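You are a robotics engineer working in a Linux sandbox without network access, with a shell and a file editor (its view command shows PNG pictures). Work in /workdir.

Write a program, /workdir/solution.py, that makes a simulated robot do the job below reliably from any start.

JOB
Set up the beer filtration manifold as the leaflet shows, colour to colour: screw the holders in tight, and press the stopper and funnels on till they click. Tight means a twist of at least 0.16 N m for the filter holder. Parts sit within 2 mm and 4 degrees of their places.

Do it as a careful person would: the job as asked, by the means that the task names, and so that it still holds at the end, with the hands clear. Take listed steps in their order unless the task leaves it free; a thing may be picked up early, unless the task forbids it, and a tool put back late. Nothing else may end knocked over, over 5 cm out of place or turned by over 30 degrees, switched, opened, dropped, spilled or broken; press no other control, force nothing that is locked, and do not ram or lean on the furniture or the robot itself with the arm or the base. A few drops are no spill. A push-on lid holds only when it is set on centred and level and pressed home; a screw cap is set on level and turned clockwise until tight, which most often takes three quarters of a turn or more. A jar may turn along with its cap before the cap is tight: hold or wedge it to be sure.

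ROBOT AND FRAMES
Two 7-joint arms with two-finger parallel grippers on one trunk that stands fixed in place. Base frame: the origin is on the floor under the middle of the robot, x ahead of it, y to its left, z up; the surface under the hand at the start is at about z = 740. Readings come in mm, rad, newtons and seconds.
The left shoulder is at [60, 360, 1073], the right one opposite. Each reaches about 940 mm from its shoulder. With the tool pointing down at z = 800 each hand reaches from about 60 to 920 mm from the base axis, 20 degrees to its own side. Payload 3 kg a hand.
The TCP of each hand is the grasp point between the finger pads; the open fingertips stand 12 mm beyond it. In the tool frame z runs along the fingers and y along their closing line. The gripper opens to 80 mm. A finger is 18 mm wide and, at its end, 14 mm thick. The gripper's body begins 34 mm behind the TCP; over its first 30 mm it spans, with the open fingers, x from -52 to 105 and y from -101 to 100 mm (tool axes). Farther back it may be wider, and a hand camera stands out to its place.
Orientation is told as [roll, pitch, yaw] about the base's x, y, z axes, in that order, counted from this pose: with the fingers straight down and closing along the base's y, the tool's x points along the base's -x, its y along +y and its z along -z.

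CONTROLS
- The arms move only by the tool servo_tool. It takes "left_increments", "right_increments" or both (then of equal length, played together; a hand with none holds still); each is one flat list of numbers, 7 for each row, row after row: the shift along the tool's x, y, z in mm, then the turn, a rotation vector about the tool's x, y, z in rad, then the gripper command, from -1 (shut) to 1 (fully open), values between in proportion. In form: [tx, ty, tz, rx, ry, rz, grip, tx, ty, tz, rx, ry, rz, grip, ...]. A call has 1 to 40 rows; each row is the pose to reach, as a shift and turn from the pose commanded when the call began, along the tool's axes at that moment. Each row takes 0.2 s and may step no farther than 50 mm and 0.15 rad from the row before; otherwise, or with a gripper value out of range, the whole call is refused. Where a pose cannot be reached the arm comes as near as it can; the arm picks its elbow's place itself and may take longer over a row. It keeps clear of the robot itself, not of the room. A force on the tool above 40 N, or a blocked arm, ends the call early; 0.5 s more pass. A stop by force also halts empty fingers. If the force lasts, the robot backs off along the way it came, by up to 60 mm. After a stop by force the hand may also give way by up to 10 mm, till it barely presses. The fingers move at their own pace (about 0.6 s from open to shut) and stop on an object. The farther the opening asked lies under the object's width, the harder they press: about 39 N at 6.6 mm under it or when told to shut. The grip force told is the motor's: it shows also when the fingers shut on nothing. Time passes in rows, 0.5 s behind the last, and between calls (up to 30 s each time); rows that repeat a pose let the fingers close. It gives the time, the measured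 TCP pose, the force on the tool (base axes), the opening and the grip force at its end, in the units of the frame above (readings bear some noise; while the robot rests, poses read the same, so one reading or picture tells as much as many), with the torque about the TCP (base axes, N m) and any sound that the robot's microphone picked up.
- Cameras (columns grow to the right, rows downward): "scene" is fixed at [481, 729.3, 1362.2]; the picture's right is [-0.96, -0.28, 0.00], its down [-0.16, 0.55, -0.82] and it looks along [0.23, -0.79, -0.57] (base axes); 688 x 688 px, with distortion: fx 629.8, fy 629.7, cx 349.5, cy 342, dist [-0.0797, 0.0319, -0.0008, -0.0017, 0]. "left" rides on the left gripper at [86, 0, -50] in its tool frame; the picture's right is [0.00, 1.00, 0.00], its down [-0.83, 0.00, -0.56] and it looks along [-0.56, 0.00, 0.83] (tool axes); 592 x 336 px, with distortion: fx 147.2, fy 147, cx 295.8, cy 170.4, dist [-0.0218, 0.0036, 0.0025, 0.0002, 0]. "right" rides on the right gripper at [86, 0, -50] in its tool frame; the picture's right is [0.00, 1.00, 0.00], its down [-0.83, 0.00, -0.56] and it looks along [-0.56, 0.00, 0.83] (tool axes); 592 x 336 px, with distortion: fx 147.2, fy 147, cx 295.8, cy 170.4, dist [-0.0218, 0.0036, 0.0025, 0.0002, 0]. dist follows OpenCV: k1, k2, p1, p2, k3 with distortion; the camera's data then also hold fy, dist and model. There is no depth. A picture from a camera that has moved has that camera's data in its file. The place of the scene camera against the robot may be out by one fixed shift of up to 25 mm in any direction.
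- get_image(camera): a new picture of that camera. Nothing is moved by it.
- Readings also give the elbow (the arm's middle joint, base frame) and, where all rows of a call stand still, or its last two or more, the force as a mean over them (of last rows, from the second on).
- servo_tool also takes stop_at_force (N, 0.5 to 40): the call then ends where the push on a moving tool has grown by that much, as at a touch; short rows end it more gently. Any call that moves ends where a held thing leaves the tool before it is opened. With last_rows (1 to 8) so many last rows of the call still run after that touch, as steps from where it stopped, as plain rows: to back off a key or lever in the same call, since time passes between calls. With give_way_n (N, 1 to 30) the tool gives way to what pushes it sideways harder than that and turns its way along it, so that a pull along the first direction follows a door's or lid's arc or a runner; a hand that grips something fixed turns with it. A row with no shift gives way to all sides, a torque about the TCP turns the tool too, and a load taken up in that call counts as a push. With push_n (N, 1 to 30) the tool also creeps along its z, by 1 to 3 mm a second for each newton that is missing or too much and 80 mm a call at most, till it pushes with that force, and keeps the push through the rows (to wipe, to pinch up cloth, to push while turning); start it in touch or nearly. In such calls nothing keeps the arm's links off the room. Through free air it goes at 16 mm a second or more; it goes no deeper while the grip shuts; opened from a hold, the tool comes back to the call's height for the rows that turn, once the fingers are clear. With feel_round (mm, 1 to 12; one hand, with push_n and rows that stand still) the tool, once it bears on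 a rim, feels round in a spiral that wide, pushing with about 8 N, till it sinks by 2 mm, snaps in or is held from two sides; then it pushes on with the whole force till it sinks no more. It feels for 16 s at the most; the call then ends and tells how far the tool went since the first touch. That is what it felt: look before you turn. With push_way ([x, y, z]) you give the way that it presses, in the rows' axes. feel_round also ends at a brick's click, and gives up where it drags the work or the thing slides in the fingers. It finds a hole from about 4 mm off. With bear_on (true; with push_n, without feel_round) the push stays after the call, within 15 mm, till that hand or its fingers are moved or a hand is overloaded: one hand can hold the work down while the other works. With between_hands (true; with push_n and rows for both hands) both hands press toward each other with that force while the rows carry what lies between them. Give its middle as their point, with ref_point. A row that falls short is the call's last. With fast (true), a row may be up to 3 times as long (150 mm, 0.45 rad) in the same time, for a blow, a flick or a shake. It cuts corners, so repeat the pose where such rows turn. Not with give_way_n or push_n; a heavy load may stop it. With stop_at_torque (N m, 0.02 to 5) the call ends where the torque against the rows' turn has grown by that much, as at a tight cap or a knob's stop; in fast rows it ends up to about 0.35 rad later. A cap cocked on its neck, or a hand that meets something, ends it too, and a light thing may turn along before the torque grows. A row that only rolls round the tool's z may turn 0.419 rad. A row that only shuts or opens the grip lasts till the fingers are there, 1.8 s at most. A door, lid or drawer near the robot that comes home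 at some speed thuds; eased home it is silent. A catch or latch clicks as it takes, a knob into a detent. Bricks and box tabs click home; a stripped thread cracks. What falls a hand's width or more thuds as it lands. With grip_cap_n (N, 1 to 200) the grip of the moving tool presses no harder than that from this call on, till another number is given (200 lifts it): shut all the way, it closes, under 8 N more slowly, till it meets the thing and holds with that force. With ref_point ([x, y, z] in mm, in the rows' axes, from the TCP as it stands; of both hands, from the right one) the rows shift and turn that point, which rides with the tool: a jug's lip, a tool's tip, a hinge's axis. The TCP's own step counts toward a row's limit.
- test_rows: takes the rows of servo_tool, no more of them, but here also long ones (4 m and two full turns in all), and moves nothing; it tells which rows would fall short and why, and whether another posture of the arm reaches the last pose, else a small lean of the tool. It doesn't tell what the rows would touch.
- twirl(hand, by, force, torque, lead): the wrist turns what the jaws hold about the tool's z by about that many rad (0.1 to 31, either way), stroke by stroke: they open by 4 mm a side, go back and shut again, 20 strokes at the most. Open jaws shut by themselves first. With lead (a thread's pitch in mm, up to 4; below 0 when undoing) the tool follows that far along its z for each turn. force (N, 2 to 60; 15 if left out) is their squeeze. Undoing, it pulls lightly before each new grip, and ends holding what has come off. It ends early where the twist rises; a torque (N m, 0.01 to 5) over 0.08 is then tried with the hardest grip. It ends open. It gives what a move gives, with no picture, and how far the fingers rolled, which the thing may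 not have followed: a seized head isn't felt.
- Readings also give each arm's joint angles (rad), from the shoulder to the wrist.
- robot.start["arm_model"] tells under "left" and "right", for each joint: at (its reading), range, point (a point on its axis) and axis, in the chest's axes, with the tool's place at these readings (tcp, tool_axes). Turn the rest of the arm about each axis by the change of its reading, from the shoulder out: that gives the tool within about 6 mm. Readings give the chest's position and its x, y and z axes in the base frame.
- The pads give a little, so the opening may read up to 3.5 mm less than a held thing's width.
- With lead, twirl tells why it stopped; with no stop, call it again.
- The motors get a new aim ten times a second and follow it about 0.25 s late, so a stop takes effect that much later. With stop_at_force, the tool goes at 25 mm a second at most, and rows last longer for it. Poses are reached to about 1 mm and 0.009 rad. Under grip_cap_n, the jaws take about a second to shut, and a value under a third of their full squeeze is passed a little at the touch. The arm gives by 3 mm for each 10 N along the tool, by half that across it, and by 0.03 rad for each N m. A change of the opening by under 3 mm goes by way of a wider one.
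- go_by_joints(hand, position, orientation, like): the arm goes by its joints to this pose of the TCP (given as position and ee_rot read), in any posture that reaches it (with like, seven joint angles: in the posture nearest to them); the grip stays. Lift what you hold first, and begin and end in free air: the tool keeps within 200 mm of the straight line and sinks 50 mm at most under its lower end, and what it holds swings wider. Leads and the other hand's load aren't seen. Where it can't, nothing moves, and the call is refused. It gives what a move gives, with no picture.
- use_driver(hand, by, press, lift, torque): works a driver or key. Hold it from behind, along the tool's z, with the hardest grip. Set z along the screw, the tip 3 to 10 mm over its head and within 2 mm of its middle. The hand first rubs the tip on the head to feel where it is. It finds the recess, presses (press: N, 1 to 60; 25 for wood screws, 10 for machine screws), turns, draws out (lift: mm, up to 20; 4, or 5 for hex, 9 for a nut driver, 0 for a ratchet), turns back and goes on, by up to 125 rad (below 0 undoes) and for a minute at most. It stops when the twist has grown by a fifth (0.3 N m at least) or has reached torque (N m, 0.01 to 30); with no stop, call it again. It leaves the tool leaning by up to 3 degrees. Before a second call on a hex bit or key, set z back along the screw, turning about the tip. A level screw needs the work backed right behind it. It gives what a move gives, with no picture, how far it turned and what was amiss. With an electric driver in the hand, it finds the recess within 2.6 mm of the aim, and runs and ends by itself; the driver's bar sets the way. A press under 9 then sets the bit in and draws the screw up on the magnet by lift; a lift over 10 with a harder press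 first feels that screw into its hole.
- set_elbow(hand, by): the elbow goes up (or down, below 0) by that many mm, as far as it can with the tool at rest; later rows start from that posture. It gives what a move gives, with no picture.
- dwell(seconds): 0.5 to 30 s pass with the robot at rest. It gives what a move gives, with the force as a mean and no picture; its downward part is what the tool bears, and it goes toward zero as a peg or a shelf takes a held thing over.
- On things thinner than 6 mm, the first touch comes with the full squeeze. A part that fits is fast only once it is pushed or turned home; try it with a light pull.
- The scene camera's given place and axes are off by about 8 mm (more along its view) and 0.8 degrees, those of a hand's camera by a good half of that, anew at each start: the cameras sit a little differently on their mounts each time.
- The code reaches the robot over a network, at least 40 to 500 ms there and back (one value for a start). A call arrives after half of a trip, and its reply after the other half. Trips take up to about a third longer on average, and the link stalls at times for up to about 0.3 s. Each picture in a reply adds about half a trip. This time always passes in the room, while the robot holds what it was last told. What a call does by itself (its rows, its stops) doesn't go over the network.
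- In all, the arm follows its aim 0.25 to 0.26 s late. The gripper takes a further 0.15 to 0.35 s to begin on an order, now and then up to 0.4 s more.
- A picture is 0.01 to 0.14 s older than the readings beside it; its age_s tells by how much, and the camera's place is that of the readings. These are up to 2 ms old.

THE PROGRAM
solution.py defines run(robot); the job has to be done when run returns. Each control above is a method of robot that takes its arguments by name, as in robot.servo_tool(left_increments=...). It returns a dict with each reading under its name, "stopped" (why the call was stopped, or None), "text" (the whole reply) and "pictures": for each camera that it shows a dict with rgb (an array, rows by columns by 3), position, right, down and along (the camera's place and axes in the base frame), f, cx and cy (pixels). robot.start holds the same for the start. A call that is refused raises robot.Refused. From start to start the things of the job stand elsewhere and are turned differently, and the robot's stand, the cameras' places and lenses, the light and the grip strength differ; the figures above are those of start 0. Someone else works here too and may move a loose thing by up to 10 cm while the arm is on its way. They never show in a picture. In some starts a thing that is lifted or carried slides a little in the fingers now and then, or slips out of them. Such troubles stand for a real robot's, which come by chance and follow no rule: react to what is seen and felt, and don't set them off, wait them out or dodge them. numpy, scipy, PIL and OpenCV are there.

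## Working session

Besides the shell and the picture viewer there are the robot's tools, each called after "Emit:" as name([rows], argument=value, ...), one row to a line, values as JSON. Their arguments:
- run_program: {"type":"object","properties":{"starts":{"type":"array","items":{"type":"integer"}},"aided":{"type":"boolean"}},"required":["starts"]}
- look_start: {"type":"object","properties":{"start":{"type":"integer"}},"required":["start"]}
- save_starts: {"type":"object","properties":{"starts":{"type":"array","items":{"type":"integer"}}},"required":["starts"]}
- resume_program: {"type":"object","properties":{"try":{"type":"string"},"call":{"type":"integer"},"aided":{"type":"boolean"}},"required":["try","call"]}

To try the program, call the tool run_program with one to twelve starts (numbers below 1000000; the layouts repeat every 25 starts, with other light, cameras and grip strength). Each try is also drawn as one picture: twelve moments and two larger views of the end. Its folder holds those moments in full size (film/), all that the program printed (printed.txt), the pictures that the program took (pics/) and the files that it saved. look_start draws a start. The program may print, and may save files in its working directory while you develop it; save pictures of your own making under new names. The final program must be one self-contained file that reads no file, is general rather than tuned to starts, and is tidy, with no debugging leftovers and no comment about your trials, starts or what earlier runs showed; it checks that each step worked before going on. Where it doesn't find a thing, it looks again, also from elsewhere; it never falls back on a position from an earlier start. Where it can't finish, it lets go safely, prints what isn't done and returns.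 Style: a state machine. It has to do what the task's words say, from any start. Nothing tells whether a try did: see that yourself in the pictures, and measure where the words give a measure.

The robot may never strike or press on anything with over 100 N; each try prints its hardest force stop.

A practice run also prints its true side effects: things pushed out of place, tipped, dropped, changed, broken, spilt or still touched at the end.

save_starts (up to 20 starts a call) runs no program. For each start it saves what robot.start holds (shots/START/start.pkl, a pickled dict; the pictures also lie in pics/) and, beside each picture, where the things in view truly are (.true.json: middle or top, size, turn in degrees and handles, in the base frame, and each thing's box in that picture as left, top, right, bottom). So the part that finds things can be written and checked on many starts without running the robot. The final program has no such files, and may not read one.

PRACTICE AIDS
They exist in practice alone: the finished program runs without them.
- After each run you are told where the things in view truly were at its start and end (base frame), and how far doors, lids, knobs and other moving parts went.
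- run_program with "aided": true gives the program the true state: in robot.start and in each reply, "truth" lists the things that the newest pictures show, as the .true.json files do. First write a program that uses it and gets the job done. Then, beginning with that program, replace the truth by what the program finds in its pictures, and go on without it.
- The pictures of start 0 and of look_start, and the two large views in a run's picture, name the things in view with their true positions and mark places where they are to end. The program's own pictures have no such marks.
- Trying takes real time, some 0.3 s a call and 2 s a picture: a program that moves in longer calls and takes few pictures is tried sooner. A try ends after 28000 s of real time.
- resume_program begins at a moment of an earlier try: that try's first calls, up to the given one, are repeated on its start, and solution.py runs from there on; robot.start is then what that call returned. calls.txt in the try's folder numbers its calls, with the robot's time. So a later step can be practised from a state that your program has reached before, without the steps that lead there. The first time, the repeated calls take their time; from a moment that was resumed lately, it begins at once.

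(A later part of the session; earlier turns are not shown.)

```bash
cd /workdir; wc -l src/*.py; cat src/a_model.py
```

```text
  238 src/a_model.py
  447 src/b_sight.py
  290 src/c_move.py
  495 src/d_job.py
 1470 total
"""Sets up the beer filtration manifold as its leaflet shows.

The order is: holders, stopper, sintered discs, gaskets, funnels, lids. Lengths are in mm and
angles in rad, in the robot's base frame. Every part is round and is told by the middle of its top.
"""
from collections import namedtuple
from contextlib import suppress
from functools import cached_property
from itertools import product

import cv2
import numpy as np
from scipy.optimize import differential_evolution, least_squares
from scipy.spatial.transform import Rotation

# ---------------------------------------------------------------------------- the things

BENCH = 740.0
PORT_TOP = BENCH + 72
PORTS = {"red": -95.0, "black": 0.0, "blue": 95.0}  # places along the manifold
STEEP = 0.7
UP = np.array([0.0, 0.0, 1.0])

# A circle round a thing's axis, z above its top. Its arc is in degrees from the side that faces
# the camera. A Look shows a colour there ("own": the thing's colour code); across an Edge the
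# channel falls outward by about that step.
Look = namedtuple("Look", "r z arc colour")
Edge = namedtuple("Edge", "r z arc channel step")
ROUND, NEAR, FAR = (0, 180), (0, 70), (110, 180)

# rest and home: the top's height over the bench before and after fitting; entry: how far over home the
# part first meets its seat. width and depth: what the fingers take hold of, and how far under the top their
# tips go; pat: their opening to press on the top. squeeze and press are in N; lean is the tool's most tilt.
# A kind that can topple has a body: cylinders from the top down, each as (radius, lower end, colour);
# band: how far under the top the middle of its own colour is.
Kind = namedtuple("Kind", "name radius height rest home entry width depth pat squeeze press lean looks edges body band",
                  defaults=[None, 0])

PORT_LOOKS = [Look(18.5, -11, (0, 50), "own"), Look(15.3, 0, ROUND, "grey"), Look(6, -3, ROUND, "dim")]
PORT_EDGES = [Edge(12.5, -2.6, ROUND, "light", -0.25)]

HOLDER = Kind("holder", 23, 46, 52, 100, 18, 46, 15, 24, 200, 6, 0.35,
              [Look(23, -19, (0, 50), "own"), Look(19, 0, ROUND, "grey"), Look(10, -2, ROUND, "grey"),
               Look(28, -28, NEAR, "white")],
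              [Edge(3.6, -2.7, ROUND, "light", -0.25), Edge(18.4, -1.0, FAR, "light", -0.3)],
              [(22.5, -11, "grey"), (23, -28, "own"), (12, -46, "grey")], 19)
STOPPER = Kind("stopper", 16, 30, 30, 88, 14, 32, 12, 3, 200, 22, 0.35,
               [Look(11, 0, ROUND, "black"), Look(16, -9, NEAR, "black"), Look(23, -3, (70, 180), "bench")],
               [Edge(15.7, -0.6, (55, 180), "light", -0.25)],
               [(16, -16, "own"), (11, -30, "own")], 13)
DISC = Kind("disc", 17.5, 7.5, 20.5, 104.6, 3, 35, 5.2, 3, 14, 5, 0.2,
            [Look(15, -1, ROUND, "mottled"), Look(10, -1, ROUND, "mottled"), Look(29, -4, ROUND, "plain")],
            [Edge(17.6, -0.7, (95, 180), "backing", -0.2), Edge(17.8, -6.0, (0, 85), "backing", -0.2)])
GASKET = Kind("gasket", 22.5, 5, 18, 105, 5, 45, 6, 38, 14, 5, 0.2,
              [Look(20.3, -2, ROUND, "orange"), Look(9, -2, ROUND, "uncoloured")],
              [Edge(22.3, -0.1, (95, 180), "warm", 0.35), Edge(22.5, -3.5, (0, 85), "warm", 0.35),
               Edge(18.4, -4, (95, 180), "warm", -0.3), Edge(18, -0.8, (0, 85), "warm", -0.35)])
FUNNEL = Kind("funnel", 28, 78, 78, 171, 12, 53, 17, 38, 200, 22, 0.35,
              [Look(28, -69, NEAR, "own"), Look(26.5, -35, NEAR, "grey"), Look(23, -1, ROUND, "grey"),
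               Look(36, -78, NEAR, "bench")],
              [Edge(27, -0.9, ROUND, "light", 0.17), Edge(24.2, -1, ROUND, "light", -0.15)],
              [(26.5, -60, "grey"), (28, -78, "own")], 69)
LID = Kind("lid", 28, 25, 25, 189, 7, 13.5, 11, 3, 200, 8, 0.5,
           [Look(23, -14.5, ROUND, "white"), Look(13, -14.5, ROUND, "white"), Look(35, -16, ROUND, "bench")],
           [Edge(27.8, -14.6, (95, 180), "light", 0.3), Edge(28.1, -16.6, (0, 85), "light", 0.3)])

STEPS = [(HOLDER, "blue"), (HOLDER, "red"), (STOPPER, "black"), (DISC, "blue"), (DISC, "red"),
         (GASKET, "blue"), (GASKET, "red"), (FUNNEL, "blue"), (FUNNEL, "red"), (LID, "blue"), (LID, "red")]
PLAINEST_FIRST = (HOLDER, FUNNEL, GASKET, DISC, STOPPER, LID)
COLOUR_CODED = (HOLDER, FUNNEL)
CLICKING = (STOPPER, FUNNEL)
LAID_ON = (DISC, GASKET, LID)  # held by their weight alone
ON_STANDS = (HOLDER, DISC, GASKET)  # on the socket block or on the drying board's rails
THREAD = 6  # how far a holder screws down
TIGHT = 0.24  # N m


class Part:
    """A part of the kit. Its top is None while its place isn't known; its port is set once it is fitted."""

    def __init__(self, kind, colour=None):
        self.kind, self.colour = kind, colour
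        self.top = self.port = None
        self.axis = UP  # None while it may lie at any height and slant
        self.last_seen = self.stand = None
        self.fallen = False
        self.ruled_out = []

    def __str__(self):
        return f"{self.colour} {self.kind.name}" if self.colour else self.kind.name

    def suits(self, kind, colour):
        return self.kind is kind and self.colour in (None, colour)

    def lose(self):
        if self.top is not None:
            self.last_seen, self.top = self.top, None

    def doubt(self):
        """Keeps of the part's pose only a point to look at: its top, or one over its colour if it has toppled."""
        if self.top is not None:
            self.top = self.last_seen = self.top + (self.kind.radius * UP - self.kind.band * self.axis if self.toppled else 0)
        self.fallen, self.axis, self.port = True, None, None

    @property
    def toppled(self):
        return self.axis is not None and self.axis[2] < 0.8

    @property
    def upside_down(self):
        return self.toppled and self.axis[2] < -0.8

    @property
    def tilts(self):
        """The tilts of the tool against an upright part that are worth trying, the best first."""
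        return [tilt for tilt in (0, -0.1, 0.1, -0.2, 0.2, -0.35, 0.35, -0.5, 0.5) if abs(tilt) <= self.kind.lean]

    @property
    def turns(self):
        """The axes to give a toppled part, with the tool's tilts against them: nearer upright, or else as it lies."""
        slant = np.arccos(self.axis[2])
        as_it_lies = np.array([np.sin(slant), 0, np.cos(slant)]), np.outer(slant + np.array([0, -0.3, 0.3]), (-1, 1)).ravel()
        if self.upside_down:
            return [(unit(np.array([1, 0, -0.2])), (-2.3, 2.6)), as_it_lies]
        return [(UP, np.outer(np.arange(0.4, 1.25, 0.1), (-1, 1)).ravel()), as_it_lies]

    @property
    def depth(self):
        """A part that has left its stand leaves no room for the fingertips under it."""
        if self.upside_down:
            return max(self.kind.depth, self.kind.height - 24)
        return min(self.kind.depth, self.kind.height - 1.3) if self.fallen else self.kind.depth

    @property
    def crest(self):
        """The point to press on to drag the part."""
        if self.toppled and not self.upside_down:
            return self.top - self.axis * self.kind.height * 0.4 + self.kind.radius * UP
        return self.top + self.kind.height * UP * self.upside_down

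    @property
    def post(self):
        return np.r_[self.crest[:2], self.kind.radius + self.toppled * self.kind.height / 4, self.crest[2] + 5 * self.toppled]

    def strikes(self, spot):
        """How often the part was looked for in vain at this spot."""
        return sum(np.linalg.norm(spot[:2] - place[:2]) < 15 for place in self.ruled_out)


# ---------------------------------------------------------------------------- geometry

def unit(v):
    return v / np.maximum(np.linalg.norm(v, axis=-1, keepdims=True), 1e-9)


def soft(x):
    """A soft step from 0 at x = -1 to 1 at x = 1."""
    return np.clip(0.5 + 0.5 * x, 0, 1)


def lattice(*axes):
    return np.stack(np.meshgrid(*axes, indexing="ij"), -1).reshape(-1, len(axes)).astype(float)


def spokes(angles):
    """Level unit vectors at these headings."""
    return np.stack([np.cos(angles), np.sin(angles), np.zeros_like(angles)], -1)


def heading(v):
    return np.arctan2(v[..., 1], v[..., 0])


def arc_angles(arc, count):
    half = np.radians(arc[0] + (np.arange(count) + 0.5) * (arc[1] - arc[0]) / count)
    return np.r_[-half, half]


def tool_axes(yaw, tilt, roll=0.0):
    return Rotation.from_euler("xyz", [roll, tilt, yaw]).as_matrix() * [-1, 1, -1]


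def upright_frame(axis):
    """The least turn that takes the vertical to this axis."""
    return Rotation.align_vectors([axis], [UP])[0].as_matrix()


def rest_height(kind, slant):
    """How high the middle of a part's top is over the ground that it rests on with its axis at this slant."""
    body = kind.body or [(kind.radius, -kind.height, None)]
    rims = [(radius, z) for (radius, lower, _), (_, upper, _) in zip(body, [(0, 0, 0), *body]) for z in (upper, lower)]
    return (np.stack([np.sin(slant), -np.cos(slant)], -1) @ np.transpose(rims)).max(-1)


def gaps(points, posts):
    """How far each point is from the nearest of the posts: upright cylinders (x, y, radius, top)."""
    low, high = points.min(0), points.max(0)
    margin = posts[:, 2:3] + 30
    near = ((posts[:, :2] > low[:2] - margin) & (posts[:, :2] < high[:2] + margin)).all(1)
    posts = posts[near & (posts[:, 3] > low[2] - 30)]
    beside = np.hypot(points[:, :1] - posts[:, 0], points[:, 1:2] - posts[:, 1]) - posts[:, 2]
    return np.maximum(beside, points[:, 2:] - posts[:, 3]).min(1, initial=30.0)


def room(spots, posts):
    """How far each spot is from the nearest of the posts, seen from above."""
    return (np.linalg.norm(spots[..., None, :2] - posts[:, :2], axis=-1) - posts[:, 2]).min(-1)


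def finger_outline(width, side):
    """The corners of one finger's pad and of its link, in the tool frame."""
    inner = side * width / 2
    pad = lattice((-9, 9), (inner, inner + side * 14), (12, -7))
    return pad, np.vstack([pad[1::2], lattice((-11, 11), (inner + side * 18, inner + side * 38), (-34,))])


def hand_outline(width):
    """Points on the underside of the gripper, its camera and the wrist, in the tool frame."""
    across = np.linspace(-102, 102, 18)
    pieces = [lattice((-21, 0, 21), across, (-34,)), lattice((-25, 25), across, (-62,)),
              lattice((-30, 30), across, (-95,)), lattice((-52, -40), (-16, 0, 16), (-47, -82)),
              lattice((72, 90, 110), (-14, 14), (-44, -84)), lattice((40, 55), (-7, 7), (-70,)),
              48 * spokes(np.linspace(0, 2 * np.pi, 16)) - 108 * UP, lattice((-25, 25), (65, 88), (-108,))]
    for side in (-1, 1):
        pad, link = finger_outline(width, side)
        pieces += [pad, (pad[:4] + pad[4:]) / 2, (link[:4] + link[4:]) / 2]
    return np.vstack(pieces)


def grip_offset(depth, tilt, toppled):
    """Where a part's top lies in the frame of a tool that holds it this deep, tilted against the part's axis."""
    up = tool_axes(0, tilt)[2]
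    if toppled:
        return 4 * UP + depth * up
    tip = np.array([-np.clip(17 * up[0], -5, 5), 0, 12])
    return tip + up * (depth - (9 - abs(tip[0])) * abs(up[0]))
```

```bash
cd /workdir; cat src/b_sight.py
```

```text
# ---------------------------------------------------------------------------- seeing

def camera_axes(shot):
    u, _, v = np.linalg.svd(np.column_stack([shot["right"], shot["down"], shot["along"]]))
    return u @ v


class Mount:
    """Where a hand's camera really sits: its shift from the TCP and its turn, in its given axes."""

    def __init__(self, shot, tcp):
        self.given = np.r_[(shot["position"] - tcp) @ camera_axes(shot), 0, 0, 0]
        self.adopt(self.given)

    def adopt(self, values):
        self.shift, self.turn = values[:3], Rotation.from_rotvec(values[3:6]).as_matrix()

    def calibrate(self, sightings, middle, bearing):
        """Makes sightings (picture, place along the manifold, point) agree; gives the manifold's middle and bearing."""
        pictures, places, points = zip(*sightings)
        rays = np.array([unit((point - pic.origin) @ pic.axes) for pic, point in zip(pictures, points)])
        tcps, axes = np.array([pic.tcp for pic in pictures]), np.array([pic.given_axes for pic in pictures])
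        start = np.r_[self.given, middle, bearing]
        spread = np.r_[np.repeat([6, 0.008], 3), 20, 20, 0.1]

        def misfit(x):
            self.adopt(x)
            marks = np.r_[x[6:8], 0] + np.outer(places, spokes(x[8])) + np.array(points) * UP
            seen = (np.einsum("ni,nij->nj", marks - tcps, axes) - self.shift) @ self.turn
            return np.r_[(unit(seen) - rays).ravel() / 0.001, (x - start) / spread]

        best = least_squares(misfit, start, loss="soft_l1", x_scale=spread).x
        self.adopt(best)
        return best[6:8], best[8], np.median(abs(misfit(best)[:-9]))


class Picture:
    """A hand camera's picture. Its colours are told against the green of the bench."""

    def __init__(self, shot, mount, tcp, tool, width):
        self.shot, self.mount, self.given_axes = shot, mount, camera_axes(shot)
        self.tcp, self.tool, self.width = tcp, tool, width

    @property
    def origin(self):
        return self.tcp + self.given_axes @ self.mount.shift

    @property
    def axes(self):
        return self.given_axes @ self.mount.turn

    @cached_property
    def maps(self):
        rgb = cv2.GaussianBlur(self.shot["rgb"].astype(np.float32), (0, 0), 0.6)
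        log = np.log(rgb + 6)
        tone = np.dstack([log[..., 0] - log[..., 1], log[..., 2] - log[..., 1], log.mean(2)])
        bench = np.median(tone[(tone[..., 0] < -0.06) & (tone[..., 1] < 0.03) & (tone[..., 2] > 3.4)], axis=0)
        red, blue, light = np.moveaxis(tone - bench, 2, 0)
        greyness, tint = 0.87 * red + 0.49 * blue, np.hypot(red - 0.16, blue - 0.09)
        uncoloured = soft((0.33 - tint) / 0.06)
        black = uncoloured * soft((-0.75 - light) / 0.15)
        grey = soft((0.22 - tint) / 0.05) * soft((greyness - 0.085) / 0.03) * (1 - black)
        shade = cv2.dilate(light, np.ones((15, 15))) - light
        mottled = grey * soft((shade - 0.27) / 0.12)
        green = soft((0.085 - greyness) / 0.03) * soft((0.16 - np.hypot(red, blue)) / 0.04) * (1 - black)
        backing = cv2.morphologyEx(light, cv2.MORPH_OPEN, cv2.getStructuringElement(cv2.MORPH_ELLIPSE, (5, 5))) + 0.4 * green
        return {"light": rgb.mean(2) / np.exp(bench[2]), "warm": (rgb[..., 0] - rgb[..., 2]) / np.exp(bench[2]),
                "bench": green, "backing": backing, "grey": grey, "white": grey * soft((light + 0.1) / 0.12), "black": black,
                "rubber": uncoloured * soft((greyness - 0.08) / 0.03) * soft((-0.45 - light) / 0.15),
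                "dim": soft((shade - 0.3) / 0.1), "uncoloured": uncoloured,
                "mottled": mottled, "plain": uncoloured * (1 - mottled) * (1 - black),
                "red": soft((red - 0.55) / 0.15) * soft((blue + 0.2) / 0.1), "blue": soft((blue - red - 0.45) / 0.2),
                "orange": soft((-0.2 - blue) / 0.15) * soft((red - 0.3) / 0.1)}

    def project(self, points):
        x, y, z = np.float32(self.axes.T @ (points - self.origin).reshape(-1, 3).T)
        depth = np.maximum(z, 0.3 * np.sqrt(x * x + y * y) + 1e-6)
        x, y = x / depth, y / depth
        k1, k2, p1, p2, k3 = map(float, self.shot["dist"])
        r2 = x * x + y * y
        gain = 1 + r2 * (k1 + r2 * (k2 + r2 * k3)) + 2 * (p1 * y + p2 * x)
        pixels = [self.shot["f"] * (x * gain + p2 * r2) + self.shot["cx"], self.shot["fy"] * (y * gain + p1 * r2) + self.shot["cy"]]
        return np.float32(np.stack(pixels, -1)).reshape(*points.shape[:-1], 2)

    def veil(self, posts=()):
        """An image that is NaN where the hand or one of the posts shows, and 0 elsewhere."""
        hand = [lattice((-21, 21), (-104, 104), (-34, -48)), *finger_outline(self.width, 1), *finger_outline(self.width, -1)]
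        outlines = [self.project(self.tcp + piece @ self.tool.T) for piece in hand]
        if len(posts):
            circle = spokes(np.linspace(0, 2 * np.pi, 14, endpoint=False))
            tops = posts[:, None, [0, 1, 3]] + posts[:, None, 2:3] * circle
            feet = tops * [1, 1, 0] + BENCH * UP
            outlines += list(self.project(np.hstack([tops, feet])))
        covered = np.zeros(self.shot["rgb"].shape[:2], np.uint8)
        for outline in outlines:
            cv2.fillConvexPoly(covered, cv2.convexHull(outline.round().astype(np.int32)), 1)
        return np.where(cv2.dilate(covered, np.ones((3, 3))), np.float32("nan"), np.float32(0))

    def sample(self, image, points):
        """The image's values at these points (rows of points), NaN outside it."""
        pixels = self.project(points).reshape(-1, points.shape[-2], 2)
        values = [cv2.remap(image, pixels[k:k + 30000], None, cv2.INTER_LINEAR, borderValue=np.nan)
                  for k in range(0, len(pixels), 30000)]
        return np.vstack(values).reshape(points.shape[:-1])

    def likeness(self, looks, colour, tops, veil):
        """How much a thing with these looks seems to stand at each of the tops, and how well it would show."""
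        sight = self.origin - tops
        weight = np.minimum(1, (250 / np.linalg.norm(sight, axis=1)) ** 2)
        if looks[0].colour == "own":
            weight *= np.hypot(sight[:, 0], sight[:, 1]) > looks[0].r + 0.25 * sight[:, 2]
        facing, score = np.exp(1j * heading(sight)), np.ones(len(tops))
        shares = []
        for look in looks:
            rim = look.r * facing[:, None] * np.exp(1j * arc_angles(look.arc, 6))
            points = tops[:, None] + np.stack([rim.real, rim.imag, np.full(rim.shape, look.z)], -1)
            values = self.sample(self.maps[colour if look.colour == "own" else look.colour] + veil, points)
            shown = np.isfinite(values).sum(1)
            score *= np.minimum(1, (np.nansum(values, 1) + 0.1) / (0.85 * shown + 0.1))
            shares.append(shown / values.shape[1])
        return score, weight * shares[0] * np.mean(shares, 0)

    def fit(self, edges, top, reach, posts=(), axis=UP):
        """Shifts a thing across its axis, by up to reach, onto its edges. Gives its top and the share that agrees."""
        frame, veil = upright_frame(axis), self.veil(posts)
        images = [self.maps[edge.channel] + veil for edge in edges]
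        span = max(0.7, 0.9 * np.linalg.norm(self.origin - top) / self.shot["f"])
        facing = heading((self.origin - top) @ frame)
        normals = [spokes(facing + arc_angles(edge.arc, (edge.arc[1] - edge.arc[0]) // 5)) for edge in edges]

        def contrast(shift, outward):
            steps = []
            for edge, normal, image in zip(edges, normals, images):
                inside, outside = (self.sample(image, top + (shift + edge.z * UP + (edge.r + outward + side) * normal) @ frame.T)
                                   for side in (-span, span))
                steps.append((inside - outside) / edge.step)
            return np.concatenate(steps, -1)

        shifts = lattice(*2 * [np.arange(-reach, reach + 0.1, 0.8)], (0,))
        top = top + frame @ shifts[np.nansum(np.tanh(contrast(shifts[:, None], 0)), 1).argmax()]
        design = np.vstack(normals) + UP
        outward = np.linspace(-1.6, 1.6, 17) * span
        for _ in range(2):
            profile = contrast(0, outward[:, None, None])
            shown = np.isfinite(profile).all(0)
            profile = np.where(shown, profile, 0)
            peak = np.maximum(profile - 0.7 * profile.max(0), 0) + 1e-9
            offset = outward @ peak / peak.sum(0)
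            trust = np.clip(profile.max(0), 0, 1) * (abs(outward[profile.argmax(0)]) < outward[-1])
            change = np.zeros(3)
            for _ in range(6):
                weight = trust / (1 + ((offset - design @ change) / (0.5 * span)) ** 2)
                change = np.linalg.solve(design.T @ (design * weight[:, None]) + np.diag([0.1, 0.1, 4]),
                                         design.T @ (weight * offset))
            top = top + frame[:, :2] @ change[:2]
        return top, weight.sum() / max(shown.sum(), 0.6 * len(shown))


def triangulate(pictures, edges, top, reach, posts, axis):
    """How well the pictures agree on a thing with this axis near top, and where its top is."""
    tops, shares = zip(*(pic.fit(edges, top, reach, posts, axis) for pic in pictures))
    rays = unit(np.array(tops) - [pic.origin for pic in pictures])
    across = [share ** 2 * (np.eye(3) - np.outer(ray, ray)) + 1e-4 * np.eye(3) for ray, share in zip(rays, shares)]
    top = np.linalg.solve(sum(across), sum(a @ t for a, t in zip(across, tops)))
    misses = np.linalg.norm(np.cross(tops - top, rays), axis=1)
    return np.mean(shares / (1 + (misses / 2) ** 2)), top


def find_pose(pictures, edges, top, posts):
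    """The agreement, top and axis of a thing near top that may lie at any height, slanted by up to 35 degrees."""
    slope, best = np.zeros(2), None
    for step, count, reach in [(0.22, 2, 14), (0.1, 1, 3), (0.05, 1, 2)]:
        slopes = slope + step * lattice(*2 * [np.arange(-count, count + 1)])
        trials = [(*triangulate(pictures, edges, top, reach, posts, unit(np.r_[s, 1])), s) for s in slopes]
        best, top, slope = max(trials, key=lambda trial: trial[0])
    return best, top, unit(np.r_[slope * (np.linalg.norm(slope) > 0.08), 1])


def first_hits(body, origins, rays, tops, axes):
    """For each pose of a body and each ray, the index of the cylinder that the ray meets first, or -1."""
    start = origins - tops[:, None]
    height, climb = np.einsum("nrj,nj->nr", start, axes), axes @ rays.T + 1e-6
    a, b, c = 1.0001 - climb ** 2, (start * rays).sum(2) - height * climb, (start ** 2).sum(2) - height ** 2
    entries, upper = [np.full(a.shape, 1e5)], 0
    for radius, lower, _ in body:
        half = np.sqrt(np.maximum(b * b - a * (c - radius ** 2), 0))
        ends = (upper - height) / climb, (lower - height) / climb
        near, far = np.maximum((-b - half) / a, np.minimum(*ends)), np.minimum((half - b) / a, np.maximum(*ends))
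        entries.append(np.where(near < far, near, np.inf))
        upper = lower
    return np.argmin(entries, 0) - 1


def fit_body(pictures, part, spot, posts, passes=3):
    """The agreement, top and axis of a part that may lie any way up, told from its patch of colour near this spot."""
    kind, reach = part.kind, 26
    spot = np.r_[spot[:2], BENCH + kind.radius]
    grid = lattice(*2 * [np.linspace(-1, 1, 36) * (reach + 0.7 * kind.height)])
    seen = []
    for pic in pictures:
        points, veil = spot + grid @ upright_frame(unit(pic.origin - spot))[:, :2].T, pic.veil(posts)
        colours = [pic.sample(pic.maps[name] + veil, points) for name in (part.colour or "rubber", "grey")]
        seen.append(np.column_stack([np.tile(pic.origin, (len(points), 1)), unit(points - pic.origin), *colours]))
    seen = np.float32(np.vstack(seen))
    seen = seen[np.isfinite(seen).all(1)]
    origins, rays, own, grey = seen[:, :3], seen[:, 3:6], seen[:, 6], seen[:, 7]
    is_own, is_grey = (np.array([colour == name for *_, colour in kind.body] + [False]) for name in ("own", "grey"))

    def pose(x, y, lift, bearing, slant):
        level = spokes(bearing) * np.sin(slant)[..., None]
        top = np.stack([spot[0] + x, spot[1] + y, BENCH + lift + rest_height(kind, slant)], -1) + level * kind.band
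        return top, level + np.cos(slant)[..., None] * UP

    def cost(x):
        hits = first_hits(kind.body, origins, rays, *map(np.float32, pose(*x)))
        both = is_own[hits] @ own
        overlap = both / (is_own[hits].sum(1) + own.sum() - both + 5)
        return 0.01 * np.sqrt(x[2]) - overlap * (0.3 + 0.7 * (is_grey[hits] @ grey + 1) / (is_grey[hits].sum(1) + 1))

    fits = [differential_evolution(cost, [(-reach, reach), (-reach, reach), (0, 30), bearings, slants], popsize=12,
                                   maxiter=40, tol=0, seed=0, polish=False, updating="deferred", vectorized=True)
            for bearings, slants in [((-4, 4), (0, 0.8)), ((-2, 2), (0.8, 2.3)), ((1, 5), (0.8, 2.3)), ((-4, 4), (2.3, np.pi))]]
    best = min(fits, key=lambda fit: fit.fun)
    if passes > 1 and np.linalg.norm(best.x[:2]) > reach / 2:
        return fit_body(pictures, part, spot[:2] + best.x[:2], posts, passes - 1)
    return -best.fun, *pose(*best.x)


def make_out(pictures, part, posts):
    """The agreement, top and axis of a part that may have fallen, from close pictures of it."""
    kind, top = part.kind, part.top
    if kind.body and top[2] < PORT_TOP + 15:
        agreement, end, axis = fit_body(pictures, part, top, posts)
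        if agreement > 0.4 and axis[2] < 0.8:
            return agreement, end, -UP if axis[2] < -0.96 else axis
        if agreement > 0.3:
            top = end
    agreement, top, axis = find_pose(pictures, kind.edges, top, posts)
    return agreement * (top[2] > BENCH + kind.height - 3), top, axis


def locate(pictures, looks, colour, z, area, posts=(), slack=0):
    """The likeliest tops at height z within the area (x0, x1, y0, y1), as (score, top), the best first."""
    cell = 4
    xs, ys = np.arange(*area[:2], cell), np.arange(*area[2:], cell)
    tops = lattice(xs, ys, (z,)).reshape(len(xs), len(ys), 3)
    veils = [pic.veil(posts) for pic in pictures]
    total, weights, hints = np.zeros((3, len(xs), len(ys)))
    for pic, veil in zip(pictures, veils):
        plane = pic.sample(pic.maps[colour if looks[0].colour == "own" else looks[0].colour] + veil, tops + looks[0].z * UP)
        hints += cv2.dilate(np.uint8(plane > 0.5), np.ones((2 * int((looks[0].r + slack) / cell) + 3,) * 2))
    live = hints >= min(2, len(pictures))
    if not live.any():
        return []
    for pic, veil in zip(pictures, veils):
        score, weight = np.zeros((2, len(xs), len(ys)))
        score[live], weight[live] = pic.likeness(looks, colour, tops[live], veil)
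        total += weight * cv2.dilate(score * (weight > 0.03), np.ones((2 * (slack // cell) + 1,) * 2))
        weights += weight
    total = cv2.GaussianBlur(total / (weights + 0.15), (0, 0), 0.6 + slack / 8)
    found = []
    while len(found) < 6 and total.max() > 0.12:
        top = tops[np.unravel_index(total.argmax(), total.shape)]
        found.append((total.max(), top))
        total[np.linalg.norm(tops - top, axis=2) < 36] = 0
    return found


class Bench:
    """What is known to stand on the bench."""

    AREA = (220, 960, -680, 680)

    def __init__(self):
        self.middle = self.bearing = None
        self.parts = [Part(kind, colour if kind in COLOUR_CODED else None) for kind, colour in STEPS]
        self.leaflet = np.zeros((0, 4))

    @property
    def along(self):
        return spokes(self.bearing)[:2]

    @property
    def back(self):
        """The level direction across the manifold, away from the robot."""
        across = np.array([self.along[1], -self.along[0]])
        return across * np.sign(across[0])

    def over(self, port, z):
        return np.r_[self.middle + PORTS[port] * self.along, z]

    def manifold(self):
        rows = [(s, 0, 17, 50) for s in np.linspace(-114, 114, 20)]
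        rows += [(s, 0, 19, PORT_TOP - BENCH) for s in PORTS.values()]
        rows += [(s, t, 10, 60) for s in (-122, 122) for t in (-14, 0, 14)]
        rows += [(s, t, 13, 6) for s in (-110, 110) for t in (-40, -25, 25, 40)]
        rows += [(s, 0, 8, 42) for s in (-156, -146, -136, 134)]
        s, t, radius, height = np.array(rows, float).T
        return np.column_stack([self.middle + np.outer(s, self.along) + np.outer(t, self.back), radius, BENCH + height])

    @property
    def loose(self):
        return [part for part in self.parts if not part.port]

    def things(self, without=()):
        """The manifold and the parts as posts."""
        return np.vstack([self.manifold(), *(part.post for part in self.parts if part.top is not None and part not in without)])

    def beside(self, part):
        """The things that might hide the part: those that aren't under it."""
        posts = self.things(without=[part])
        under = (np.linalg.norm(posts[:, :2] - part.top[:2], axis=1) < 8) | (posts[:, 3] < part.top[2] - 10)
        return posts[~under]

    def stands(self):
        """The socket block and the drying board with its rails as posts, told from the parts that they bore."""
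        holders, discs, gaskets = ([part.stand for part in self.parts if part.kind is kind and part.stand is not None]
                                   for kind in ON_STANDS)
        posts = [(*place, 43, BENCH + 24) for place in holders]
        if discs and len(gaskets) == 2:
            across = unit(gaskets[1] - gaskets[0])
            along = np.array([across[1], -across[0]])
            along *= np.sign(along @ (discs[0] - gaskets[0]))
            board, rails = lattice(np.linspace(-27, 97, 9), np.linspace(-72, 72, 10)), lattice(np.arange(-27, 98, 5), (-42, 42))
            for places, radius, height in [(board, 11, 2.5), (rails, 6, 9.5)]:
                posts += [(*place, radius, BENCH + height) for place in np.mean(gaskets, 0) + places @ [along, across]]
        return np.array(posts).reshape(-1, 4)

    def posts(self, without=()):
        """All that the hand has to keep clear of."""
        return np.vstack([self.things(without), self.stands(), self.leaflet])

    def free_spots(self, part, axis=UP):
        """Places in front of the manifold for the part's top, to set it down with this axis; the best first."""
        offsets = lattice(np.arange(-300, 301, 30), (-130, -165, -200))
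        spots = self.middle + offsets @ [self.along, self.back]
        free = room(spots, self.posts(without=[part]))
        order = np.argsort(0.1 * np.linalg.norm(spots - part.top[:2], axis=1) - np.minimum(free, 110))
        z, middle = BENCH + rest_height(part.kind, np.arccos(axis[2])), axis[:2] * part.kind.height / 2
        return [np.r_[spots[k] + middle, z] for k in order[:12] if free[k] > part.kind.radius + 20]

    def ways_out(self, part):
        """Level shifts that take the part clear of what is round it, the best first."""
        posts, start = self.posts(without=[part]), part.crest
        posts = posts[posts[:, 3] > part.top[2] - rest_height(part.kind, np.arccos(part.axis[2])) - 1.5]
        shifts = np.vstack([length * spokes(np.arange(24) * np.pi / 12) for length in (25, 45, 70)])
        free = room(start + np.linspace(0, 1, 8)[:, None, None] * shifts, posts)
        passable = free.min(0) > min(free[0, 0], part.kind.radius) - 3
        passable &= (start[:2] + shifts[:, :2] - self.middle) @ self.back > -210
        return [shifts[k] for k in np.argsort(-free[-1] - 0.1 * room(start + shifts, self.manifold())) if passable[k]]

    def find_ports(self, pictures):
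        """Looks for a red and a blue port at the manifold's length from each other."""
        reds, blues = (locate(pictures, PORT_LOOKS, colour, PORT_TOP, self.AREA, slack=8) for colour in ("red", "blue"))
        pairs = [(a * b, red, blue) for (a, red), (b, blue) in product(reds, blues)
                 if abs(np.linalg.norm(red - blue) - (PORTS["blue"] - PORTS["red"])) < 20]
        if pairs:
            _, red, blue = max(pairs, key=lambda pair: pair[0])
            self.middle, self.bearing = (red + blue)[:2] / 2, heading(blue - red)
        return bool(pairs)

    def calibrate(self, pictures):
        """Fits one hand's camera mount and the manifold's place to close pictures of the ports."""
        for reach, count in [(18, 1), (12, 2), (8, 3), (8, len(pictures)), (2, len(pictures))]:
            sightings, misfit = [], np.inf
            for pic, port in product(pictures[:count], PORTS):
                top, share = pic.fit(PORT_EDGES, self.over(port, PORT_TOP), reach)
                if share > 0.55 and unit(pic.origin - top)[2] > STEEP:
                    sightings.append((pic, PORTS[port], top + PORT_EDGES[0].z * UP))
            if sightings:
                self.middle, self.bearing, misfit = pictures[0].mount.calibrate(sightings, self.middle, self.bearing)
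        return len(sightings) >= 8 and misfit < 1.5

    def find_part(self, part, pictures):
        """Sets the top of a part that shows in these pictures."""
        kind, others = part.kind, self.things()
        area = (*self.AREA[:2], self.middle[1] - 580, self.middle[1] + 580)
        hiding = others if kind in ON_STANDS or part.fallen else np.vstack([others, self.stands()])
        z = BENCH + ((kind.rest + kind.height) / 2 if part.fallen else kind.rest)
        upright = locate(pictures, kind.looks, part.colour, z, area, hiding, 4 * part.fallen)
        if part.fallen and kind.body:
            patches = locate(pictures, [Look(4, 0, ROUND, part.colour or "rubber")], None, BENCH + 25, area, hiding, 8)
            for _, spot in patches:
                if self.could_be(part, spot, others):
                    nearest = sorted(pictures, key=lambda pic: np.linalg.norm(pic.origin - spot))[:3]
                    agreement, top, axis = fit_body(nearest, part, spot, others)
                    if agreement > 0.35 and self.could_be(part, top - kind.band * axis, others):
                        part.top, part.axis = top, axis
                        return part.doubt()
                    part.ruled_out.append(spot)
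        if part.last_seen is not None:
            upright.sort(key=lambda found: np.linalg.norm(found[1] - part.last_seen) / 1000 - found[0])
        for score, top in upright:
            if score > 0.25 and self.could_be(part, top, others):
                return self.settle(part, top)

    def could_be(self, part, spot, others):
        """Whether the part may be at this spot, for all that is known."""
        foot = np.array([[*spot[:2], BENCH]])
        if gaps(foot, others)[0] < part.kind.radius - 12 and not (part.fallen and gaps(foot + 10 * UP, others)[0] > -5):
            return False
        if part.last_seen is not None:
            return part.strikes(spot) < 2 and gaps(foot + 25 * UP, self.leaflet)[0] > 0
        gaskets = [other.stand for other in self.parts if other.kind is GASKET and other.stand is not None]
        return part.kind is not DISC or any(abs(np.linalg.norm(spot[:2] - place) - 70) < 15 for place in gaskets)

    def settle(self, part, top):
        part.top = top
        if part.kind in ON_STANDS and not part.fallen:
            part.stand = top[:2]

    def take_stock(self, pictures):
        """Looks in these pictures for each part whose place isn't known; gives those still missing."""
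        for part in sorted(self.parts, key=lambda part: (part.fallen, PLAINEST_FIRST.index(part.kind))):
            if part.top is None:
                self.find_part(part, pictures)
        return [part for part in self.parts if part.top is None]

    def update(self, pic, but):
        """Corrects the places of the loose parts that the picture shows closely, and forgets those that are gone."""
        for part in self.loose:
            if part is but or part.fallen or part.top is None or np.linalg.norm(pic.origin - part.top) > 220:
                continue
            others = self.beside(part)
            top, share = pic.fit(part.kind.edges, part.top, 6, others)
            (score,), (weight,) = pic.likeness(part.kind.looks, part.colour, top[None], pic.veil(others))
            if weight > 0.6 and share > 0.6:
                self.settle(part, top)
            elif weight > 0.6 and share < 0.2 and score < 0.1:
                part.lose()

    def find_leaflet(self, pictures):
        """Models the wide pale patch behind the manifold as a slope that rises from its front edge."""
        cell = 12
        behind, beside = np.arange(40, 440, cell), np.arange(-480, 480, cell)
        places = self.middle + lattice(behind, beside) @ np.array([self.back, self.along])
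        points = np.column_stack([places, np.full(len(places), BENCH)]).reshape(len(behind), -1, 3)
        bench, pale = np.zeros((2, *points.shape[:2]))
        for pic in pictures:
            veil = pic.veil(np.vstack([self.things(), self.stands()]))
            bench += np.nan_to_num(pic.sample(pic.maps["bench"] + veil, points))
            pale += np.nan_to_num(pic.sample(pic.maps["grey"] + veil, points))
        patch = cv2.morphologyEx(np.uint8(pale > 2 * bench + 0.5), cv2.MORPH_OPEN, np.ones((5, 9)))
        rise = np.cumsum(np.maximum.accumulate(patch, axis=0), axis=0).ravel() * cell * 1.45
        self.leaflet = np.column_stack([places, np.full(len(places), 0.75 * cell), BENCH + np.minimum(rise, 300)])[rise > 0]
```

```bash
cd /workdir; cat src/c_move.py
```

```text
# ---------------------------------------------------------------------------- moving

class Trouble(Exception):
    """Something went otherwise than planned; the step can be tried again."""


class Pose(namedtuple("Pose", "position yaw tilt")):
    """A pose of the TCP. The tool tilts only about its closing line; yaw counts whole turns of the wrist."""

    @property
    def axes(self):
        return tool_axes(self.yaw, self.tilt)

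    def shifted(self, shift):
        return self._replace(position=self.position + shift)

    def at_least(self, z):
        return self.shifted(max(0, z - self.position[2]) * UP)

    def toward(self, other, share):
        return Pose(*(a + share * (b - a) for a, b in zip(self, other)))

    def apart(self, other):
        """The distance and the angle to the other pose."""
        return np.linalg.norm(other.position - self.position), np.hypot(other.yaw - self.yaw, other.tilt - self.tilt)

    def steps_to(self, other):
        distance, angle = self.apart(other)
        return [self.toward(other, u) for u in np.linspace(0, 1, int(max(distance / 20, angle / 0.2)) + 2)]


def holding(offset, top, yaw, tilt):
    """The pose that brings the point at this offset in the tool frame to top."""
    return Pose(top - tool_axes(yaw, tilt) @ offset, yaw, tilt)


class Arm:
    """One arm with its gripper and its camera."""

    WRIST, WRIST_OFFSET, SPAN = 207, 88, 706

    def __init__(self, robot, side):
        self.robot, self.side, self.reply = robot, side, robot.start
        self.sign = 1 if side == "left" else -1
        self.shoulder = np.array([60.0, 360 * self.sign, 1073])
        self.park = Pose(np.array([370.0, 530 * self.sign, 1010]), 0.0, 0.2)
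        self.mount = Mount(robot.start["pictures"][side], self.position)
        self.opening = 80.0

    def read(self, name):
        return np.array(self.reply[f"{self.side}_{name}"], float)

    @property
    def position(self):
        return self.read("position")

    @property
    def width(self):
        return float(self.read("grip_width"))

    @property
    def angles(self):
        """Yaw, tilt and roll, with the whole turns of the yaw taken from the last joint."""
        roll, tilt, yaw = self.read("ee_rot")
        wound = heading(self.position - self.shoulder) + self.sign * self.read("joint angles")[6]
        return np.array([yaw + 2 * np.pi * np.round((wound - yaw) / (2 * np.pi)), tilt, roll])

    @property
    def pose(self):
        return Pose(self.position, *self.angles[:2])

    def yaws(self, point, through=0.0):
        """The yaws that the wrist can take over this point, in steps through that one, and how far each is from an easy one."""
        ahead, yaws = heading(point - self.shoulder), through + np.pi / 20 * np.arange(-60, 61)
        yaws = yaws[abs(self.sign * (yaws - ahead) + 0.8) < 2.4]
        return zip(yaws, abs(yaws - ahead / 2))

    def stretch(self, pose):
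        """How far the wrist would be from the shoulder."""
        fingers = pose.axes[:, 2]
        wrist = pose.position - self.WRIST * fingers - self.shoulder
        return np.hypot(wrist @ fingers, np.linalg.norm(np.cross(wrist, fingers)) - self.WRIST_OFFSET)

    def reaches(self, pose):
        wrist = pose.position - self.WRIST * pose.axes[:, 2]
        return self.stretch(pose) < self.SPAN and min(self.sign * pose.position[1], self.sign * wrist[1]) > -270

    def within_reach(self, pose):
        """The pose, drawn in toward the shoulder as far as it has to be."""
        while self.stretch(pose) > self.SPAN:
            pose = pose.shifted(10 * unit((self.shoulder - pose.position) * [1, 1, 0]))
        return pose

    def outline(self, pose, hand):
        """The hand's points at this pose, with the underside of the forearm."""
        axes = pose.axes
        wrist = pose.position - self.WRIST * axes[:, 2]
        inward = unit(self.shoulder - wrist)
        forearm = lattice((40, 80, 130, 190, 250), (-40, 0, 40), (-58,)) @ [inward, np.cross(UP, inward), UP]
        return np.vstack([pose.position + hand @ axes.T, wrist + forearm])

    def increments(self, rows):
        return {f"{self.side}_increments": [float(value) for row in rows for value in (*row, self.opening / 40 - 1)]}

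    def row(self, position, angles):
        """The shift and turn from the measured pose to this one."""
        axes = tool_axes(*self.angles)
        return np.r_[(position - self.position) @ axes, Rotation.from_matrix(axes.T @ tool_axes(*angles)).as_rotvec()]

    def manages(self, *poses):
        """Whether the joints really take the hand down to each of these poses in turn."""
        way = [self.pose] + [pose.at_least(z) for pose in poses for z in (SAFE_Z + 70, 0, SAFE_Z + 70)]
        steps = [a.toward(b, u) for a, b in zip(way, way[1:]) for u in (0.25, 0.5, 0.75, 1)]
        reply = self.robot.test_rows(**self.increments(self.row(step.position, step[1:]) for step in steps))
        return not reply.get(f"{self.side} hand would fall short")

    def servo(self, rows, **options):
        self.reply = self.robot.servo_tool(**self.increments(rows), **options)

    def glide(self, goal, pace):
        """One call in a straight line from the measured pose, with a soft start and end."""
        start, turn = self.angles, np.r_[goal.yaw, goal.tilt, 0] - self.angles
        shift = goal.position - self.position
        count = int(np.ceil(max(np.linalg.norm(shift) / pace, np.linalg.norm(turn) / 0.13, 1e-3)))
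        speed = np.r_[0.3, 0.7, np.ones(count - 1), 0.7, 0.3, 0] if count > 1 else np.ones(1)
        self.servo([self.row(self.position + u * shift, start + u * turn) for u in np.cumsum(speed) / speed.sum()])

    def move(self, goal, pace=40):
        """Goes in a straight line through free air."""
        for _ in range(6):
            distance, angle = self.pose.apart(goal)
            if distance < 3 and angle < 0.025:
                return
            self.glide(self.pose.toward(goal, 1 / max(1, angle / 2.6, distance / (34 * pace))), pace)
            if self.reply["stopped"]:
                raise Trouble(f"the {self.side} arm was stopped: {self.reply['stopped']}")
        raise Trouble(f"the {self.side} arm can't get to its place")

    def align(self, goal):
        """Takes out the error in the level directions and in the angles; the last bit by halves, as the joints have play."""
        for _ in range(4):
            now = self.pose
            error = (goal.position - now.position) * [1, 1, 0]
            if np.linalg.norm(error) < 0.6 and abs(self.angles - [goal.yaw, goal.tilt, 0]).max() < 0.012:
                break
            self.glide(goal._replace(position=now.position + error * (0.5 if np.linalg.norm(error) < 1.5 else 0.8)), 5)

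    def feel(self, z, pace, force):
        """Goes straight down or up to z; tells whether it was stopped on the way, as by that force."""
        return self.creep((z - self.position[2]) * UP, pace, force)

    def creep(self, shift, pace, force):
        way = shift @ tool_axes(*self.angles)
        count = int(np.clip(np.ceil(np.linalg.norm(way) / pace), 1, 40))
        self.servo([np.r_[way * (k + 1) / count, 0, 0, 0] for k in range(count)], stop_at_force=force)
        return bool(self.reply["stopped"])

    def press(self, z, force):
        """Goes down slowly until it pushes with that force, or a little past z; tells whether it clicked."""
        self.feel(z - 2.5 - 0.3 * force, 0.7, force)
        return self.clicked

    def feel_round(self, force):
        """Lets what the hand holds find its seat under this push; tells whether it clicked."""
        down = -tool_axes(*self.angles)[2]
        self.servo(np.zeros((2, 6)), push_n=force, feel_round=4, push_way=[float(value) for value in down])
        return self.clicked

    @property
    def clicked(self):
        return any(line.startswith("heard") and ("snap" in line or "click" in line) for line in self.reply["text"].splitlines())

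    def set_fingers(self, opening, **options):
        if options or abs(opening - self.width) > 1.5:
            self.opening = opening
            self.servo(np.zeros((3, 6)), **options)

    def rest(self):
        """Waits until the arm stands still."""
        for _ in range(4):
            before = self.position
            self.reply = self.robot.dwell(seconds=0.5)
            if np.linalg.norm(self.position - before) < 0.3:
                break

    def look(self):
        self.rest()
        shot = self.robot.get_image(camera=self.side)["pictures"][self.side]
        return Picture(shot, self.mount, self.position, tool_axes(*self.angles), self.width)


# ---------------------------------------------------------------------------- planning

Plan = namedtuple("Plan", "cost arm part goal axis tilt pick place")
CAMERA = np.array([86.0, 0, -50])  # in the tool frame
FINGER_ROOM = 14  # how much wider than a part the fingers open
SAFE_Z = BENCH + 90  # over every loose part, wherever it may have got to


def best_grip(arm, part, top, axis, tilt, posts, banned=()):
    """The cheapest (cost, pose) from which the arm holds the part, tilted against its axis, or None."""
    hand, offset = hand_outline(part.kind.width + FINGER_ROOM), grip_offset(part.depth, tilt, part.toppled)
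    under = (np.linalg.norm(posts[:, :2] - top[:2], axis=1) < 8) & (posts[:, 3] > PORT_TOP - 30)
    posts, best = posts[~under], None
    for yaw, twist in sorted(arm.yaws(top, heading(axis)), key=lambda pair: pair[1]):
        if best and best[0] < 3 * twist:
            break
        ahead, aside, up = tool_axes(yaw, 0).T @ axis * [-1, 1, -1]
        pose = holding(offset, top, yaw, np.angle(np.exp(1j * tilt) * (up + 1j * ahead)))
        shunned = any(side == arm.side and abs(yaw - bad) < 0.3 for side, bad in banned)
        if shunned or abs(aside) > 0.07 or abs(pose.tilt) > 1.25:
            continue
        if arm.reaches(pose) and arm.reaches(pose.shifted(60 * UP).at_least(BENCH + 150)):
            points = arm.outline(pose, hand)
            gap = gaps(points, posts).min()
            cost = 3 * twist + 3 * max(0, 8 - gap) + 0.15 * max(0, arm.stretch(pose) - 670)
            if gap > 3 and points[:, 2].min() > BENCH + (1.5 if part.toppled else 0.2) and (best is None or cost < best[0]):
                best = cost, pose
    return best


def plan_transfer(arms, part, goal, posts, banned=(), axis=UP, tilts=None):
    """The cheapest Plan for one arm to bring the part's top to goal with this axis, or None."""
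    plans = []
    for tilt, arm in product(tilts or part.tilts, arms):
        distance = 0.01 * abs(part.top[1] - arm.shoulder[1])
        if any(plan.cost < 30 * abs(tilt) + distance for plan in plans):
            continue
        place = best_grip(arm, part, goal, axis, tilt, posts, banned)
        pick = place and best_grip(arm, part, part.top, part.axis, tilt, posts, banned)
        if pick:
            cost = 30 * max(abs(pick[1].tilt), abs(place[1].tilt)) + distance + pick[0] + place[0]
            plans.append(Plan(cost, arm, part, goal, axis, tilt, pick[1], place[1]))
    return cheapest(plans)


def plan_drag(arms, part, shift, posts):
    """The cheapest Plan for one arm's shut fingertips to bear on the part and draw it by this shift, or None."""
    tips = Part(part.kind._replace(width=-FINGER_ROOM, depth=0))
    passed = np.vstack([posts - np.r_[share * shift, 0] for share in (0, 0.33, 0.67, 1)])
    plans = []
    for arm, tilt in product(arms, (0, -0.3, 0.3, -0.6, 0.6, 0.9)):
        grip = best_grip(arm, tips, part.crest, UP, tilt, passed)
        if grip and arm.reaches(grip[1].shifted(shift)):
            cost = grip[0] + 20 * abs(tilt) + 0.01 * abs(part.top[1] - arm.shoulder[1])
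            plans.append(Plan(cost, arm, part, part.top + shift, part.axis, tilt, grip[1], grip[1].shifted(shift)))
    return cheapest(plans)


def cheapest(plans):
    return min(filter(None, plans), key=lambda plan: plan.cost, default=None)


def plan_view(arm, kind, top, yaw, posts, standoff=45):
    """A pose near this yaw from which the arm's camera sees a part at top closely and wholly, or None."""
    hand = hand_outline(arm.opening)
    rim = top + kind.radius * spokes(np.linspace(0, 2 * np.pi, 10, endpoint=False)) - min(kind.height, 12) * UP
    choices = [(2 * abs(turn - yaw) + 0.06 * lift + 0.05 * more + 10 * abs(tilt), turn, lift, more, tilt)
               for (turn, _), lift, more, tilt in product(arm.yaws(top), (0, 40, 90), (0, 40), (0, -0.25))]
    best = None
    for cost, turn, lift, more, tilt in sorted(choices):
        if best and best[0] < cost:
            break
        height = max(SAFE_Z + 65, top[2] + 100) + lift
        camera = np.r_[top[:2], height] - (standoff + more) * spokes(turn)
        pose = holding(CAMERA, camera, turn, tilt).at_least(SAFE_Z + 15)
        if arm.reaches(pose) and gaps(arm.outline(pose, hand), posts).min() > 10:
            rays = rim + np.linspace(0.05, 1, 16)[:, None, None] * (camera - rim)
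            others = posts[np.linalg.norm(posts[:, :2] - top[:2], axis=1) > 2]
            cost += 20 * (gaps(rays.reshape(-1, 3), others).reshape(16, -1).min(0) < 1).mean()
            if best is None or cost < best[0]:
                best = cost, pose


def plan_way(arm, goal, hand, posts):
    """Poses that lead to over goal: up and across, if need be by way of a point nearer the robot."""
    start = arm.pose
    for inward, z in product((0, 130), np.arange(SAFE_Z + 15, 1050, 20)):
        way = [start.at_least(z), goal.at_least(z)]
        if inward:
            way.insert(1, way[0].toward(way[1], 0.5).shifted([-inward, 0, 0]))
        poses = [pose for a, b in zip(way, way[1:]) for pose in a.steps_to(b)]
        outlines = (arm.outline(pose, hand) for pose in poses)
        if all(points[:, 2].min() > SAFE_Z and gaps(points, posts).min() > 9 for points in outlines):
            if max(map(arm.stretch, poses)) < arm.SPAN + 9:
                return way
    raise Trouble(f"there is no free way for the {arm.side} hand")
```

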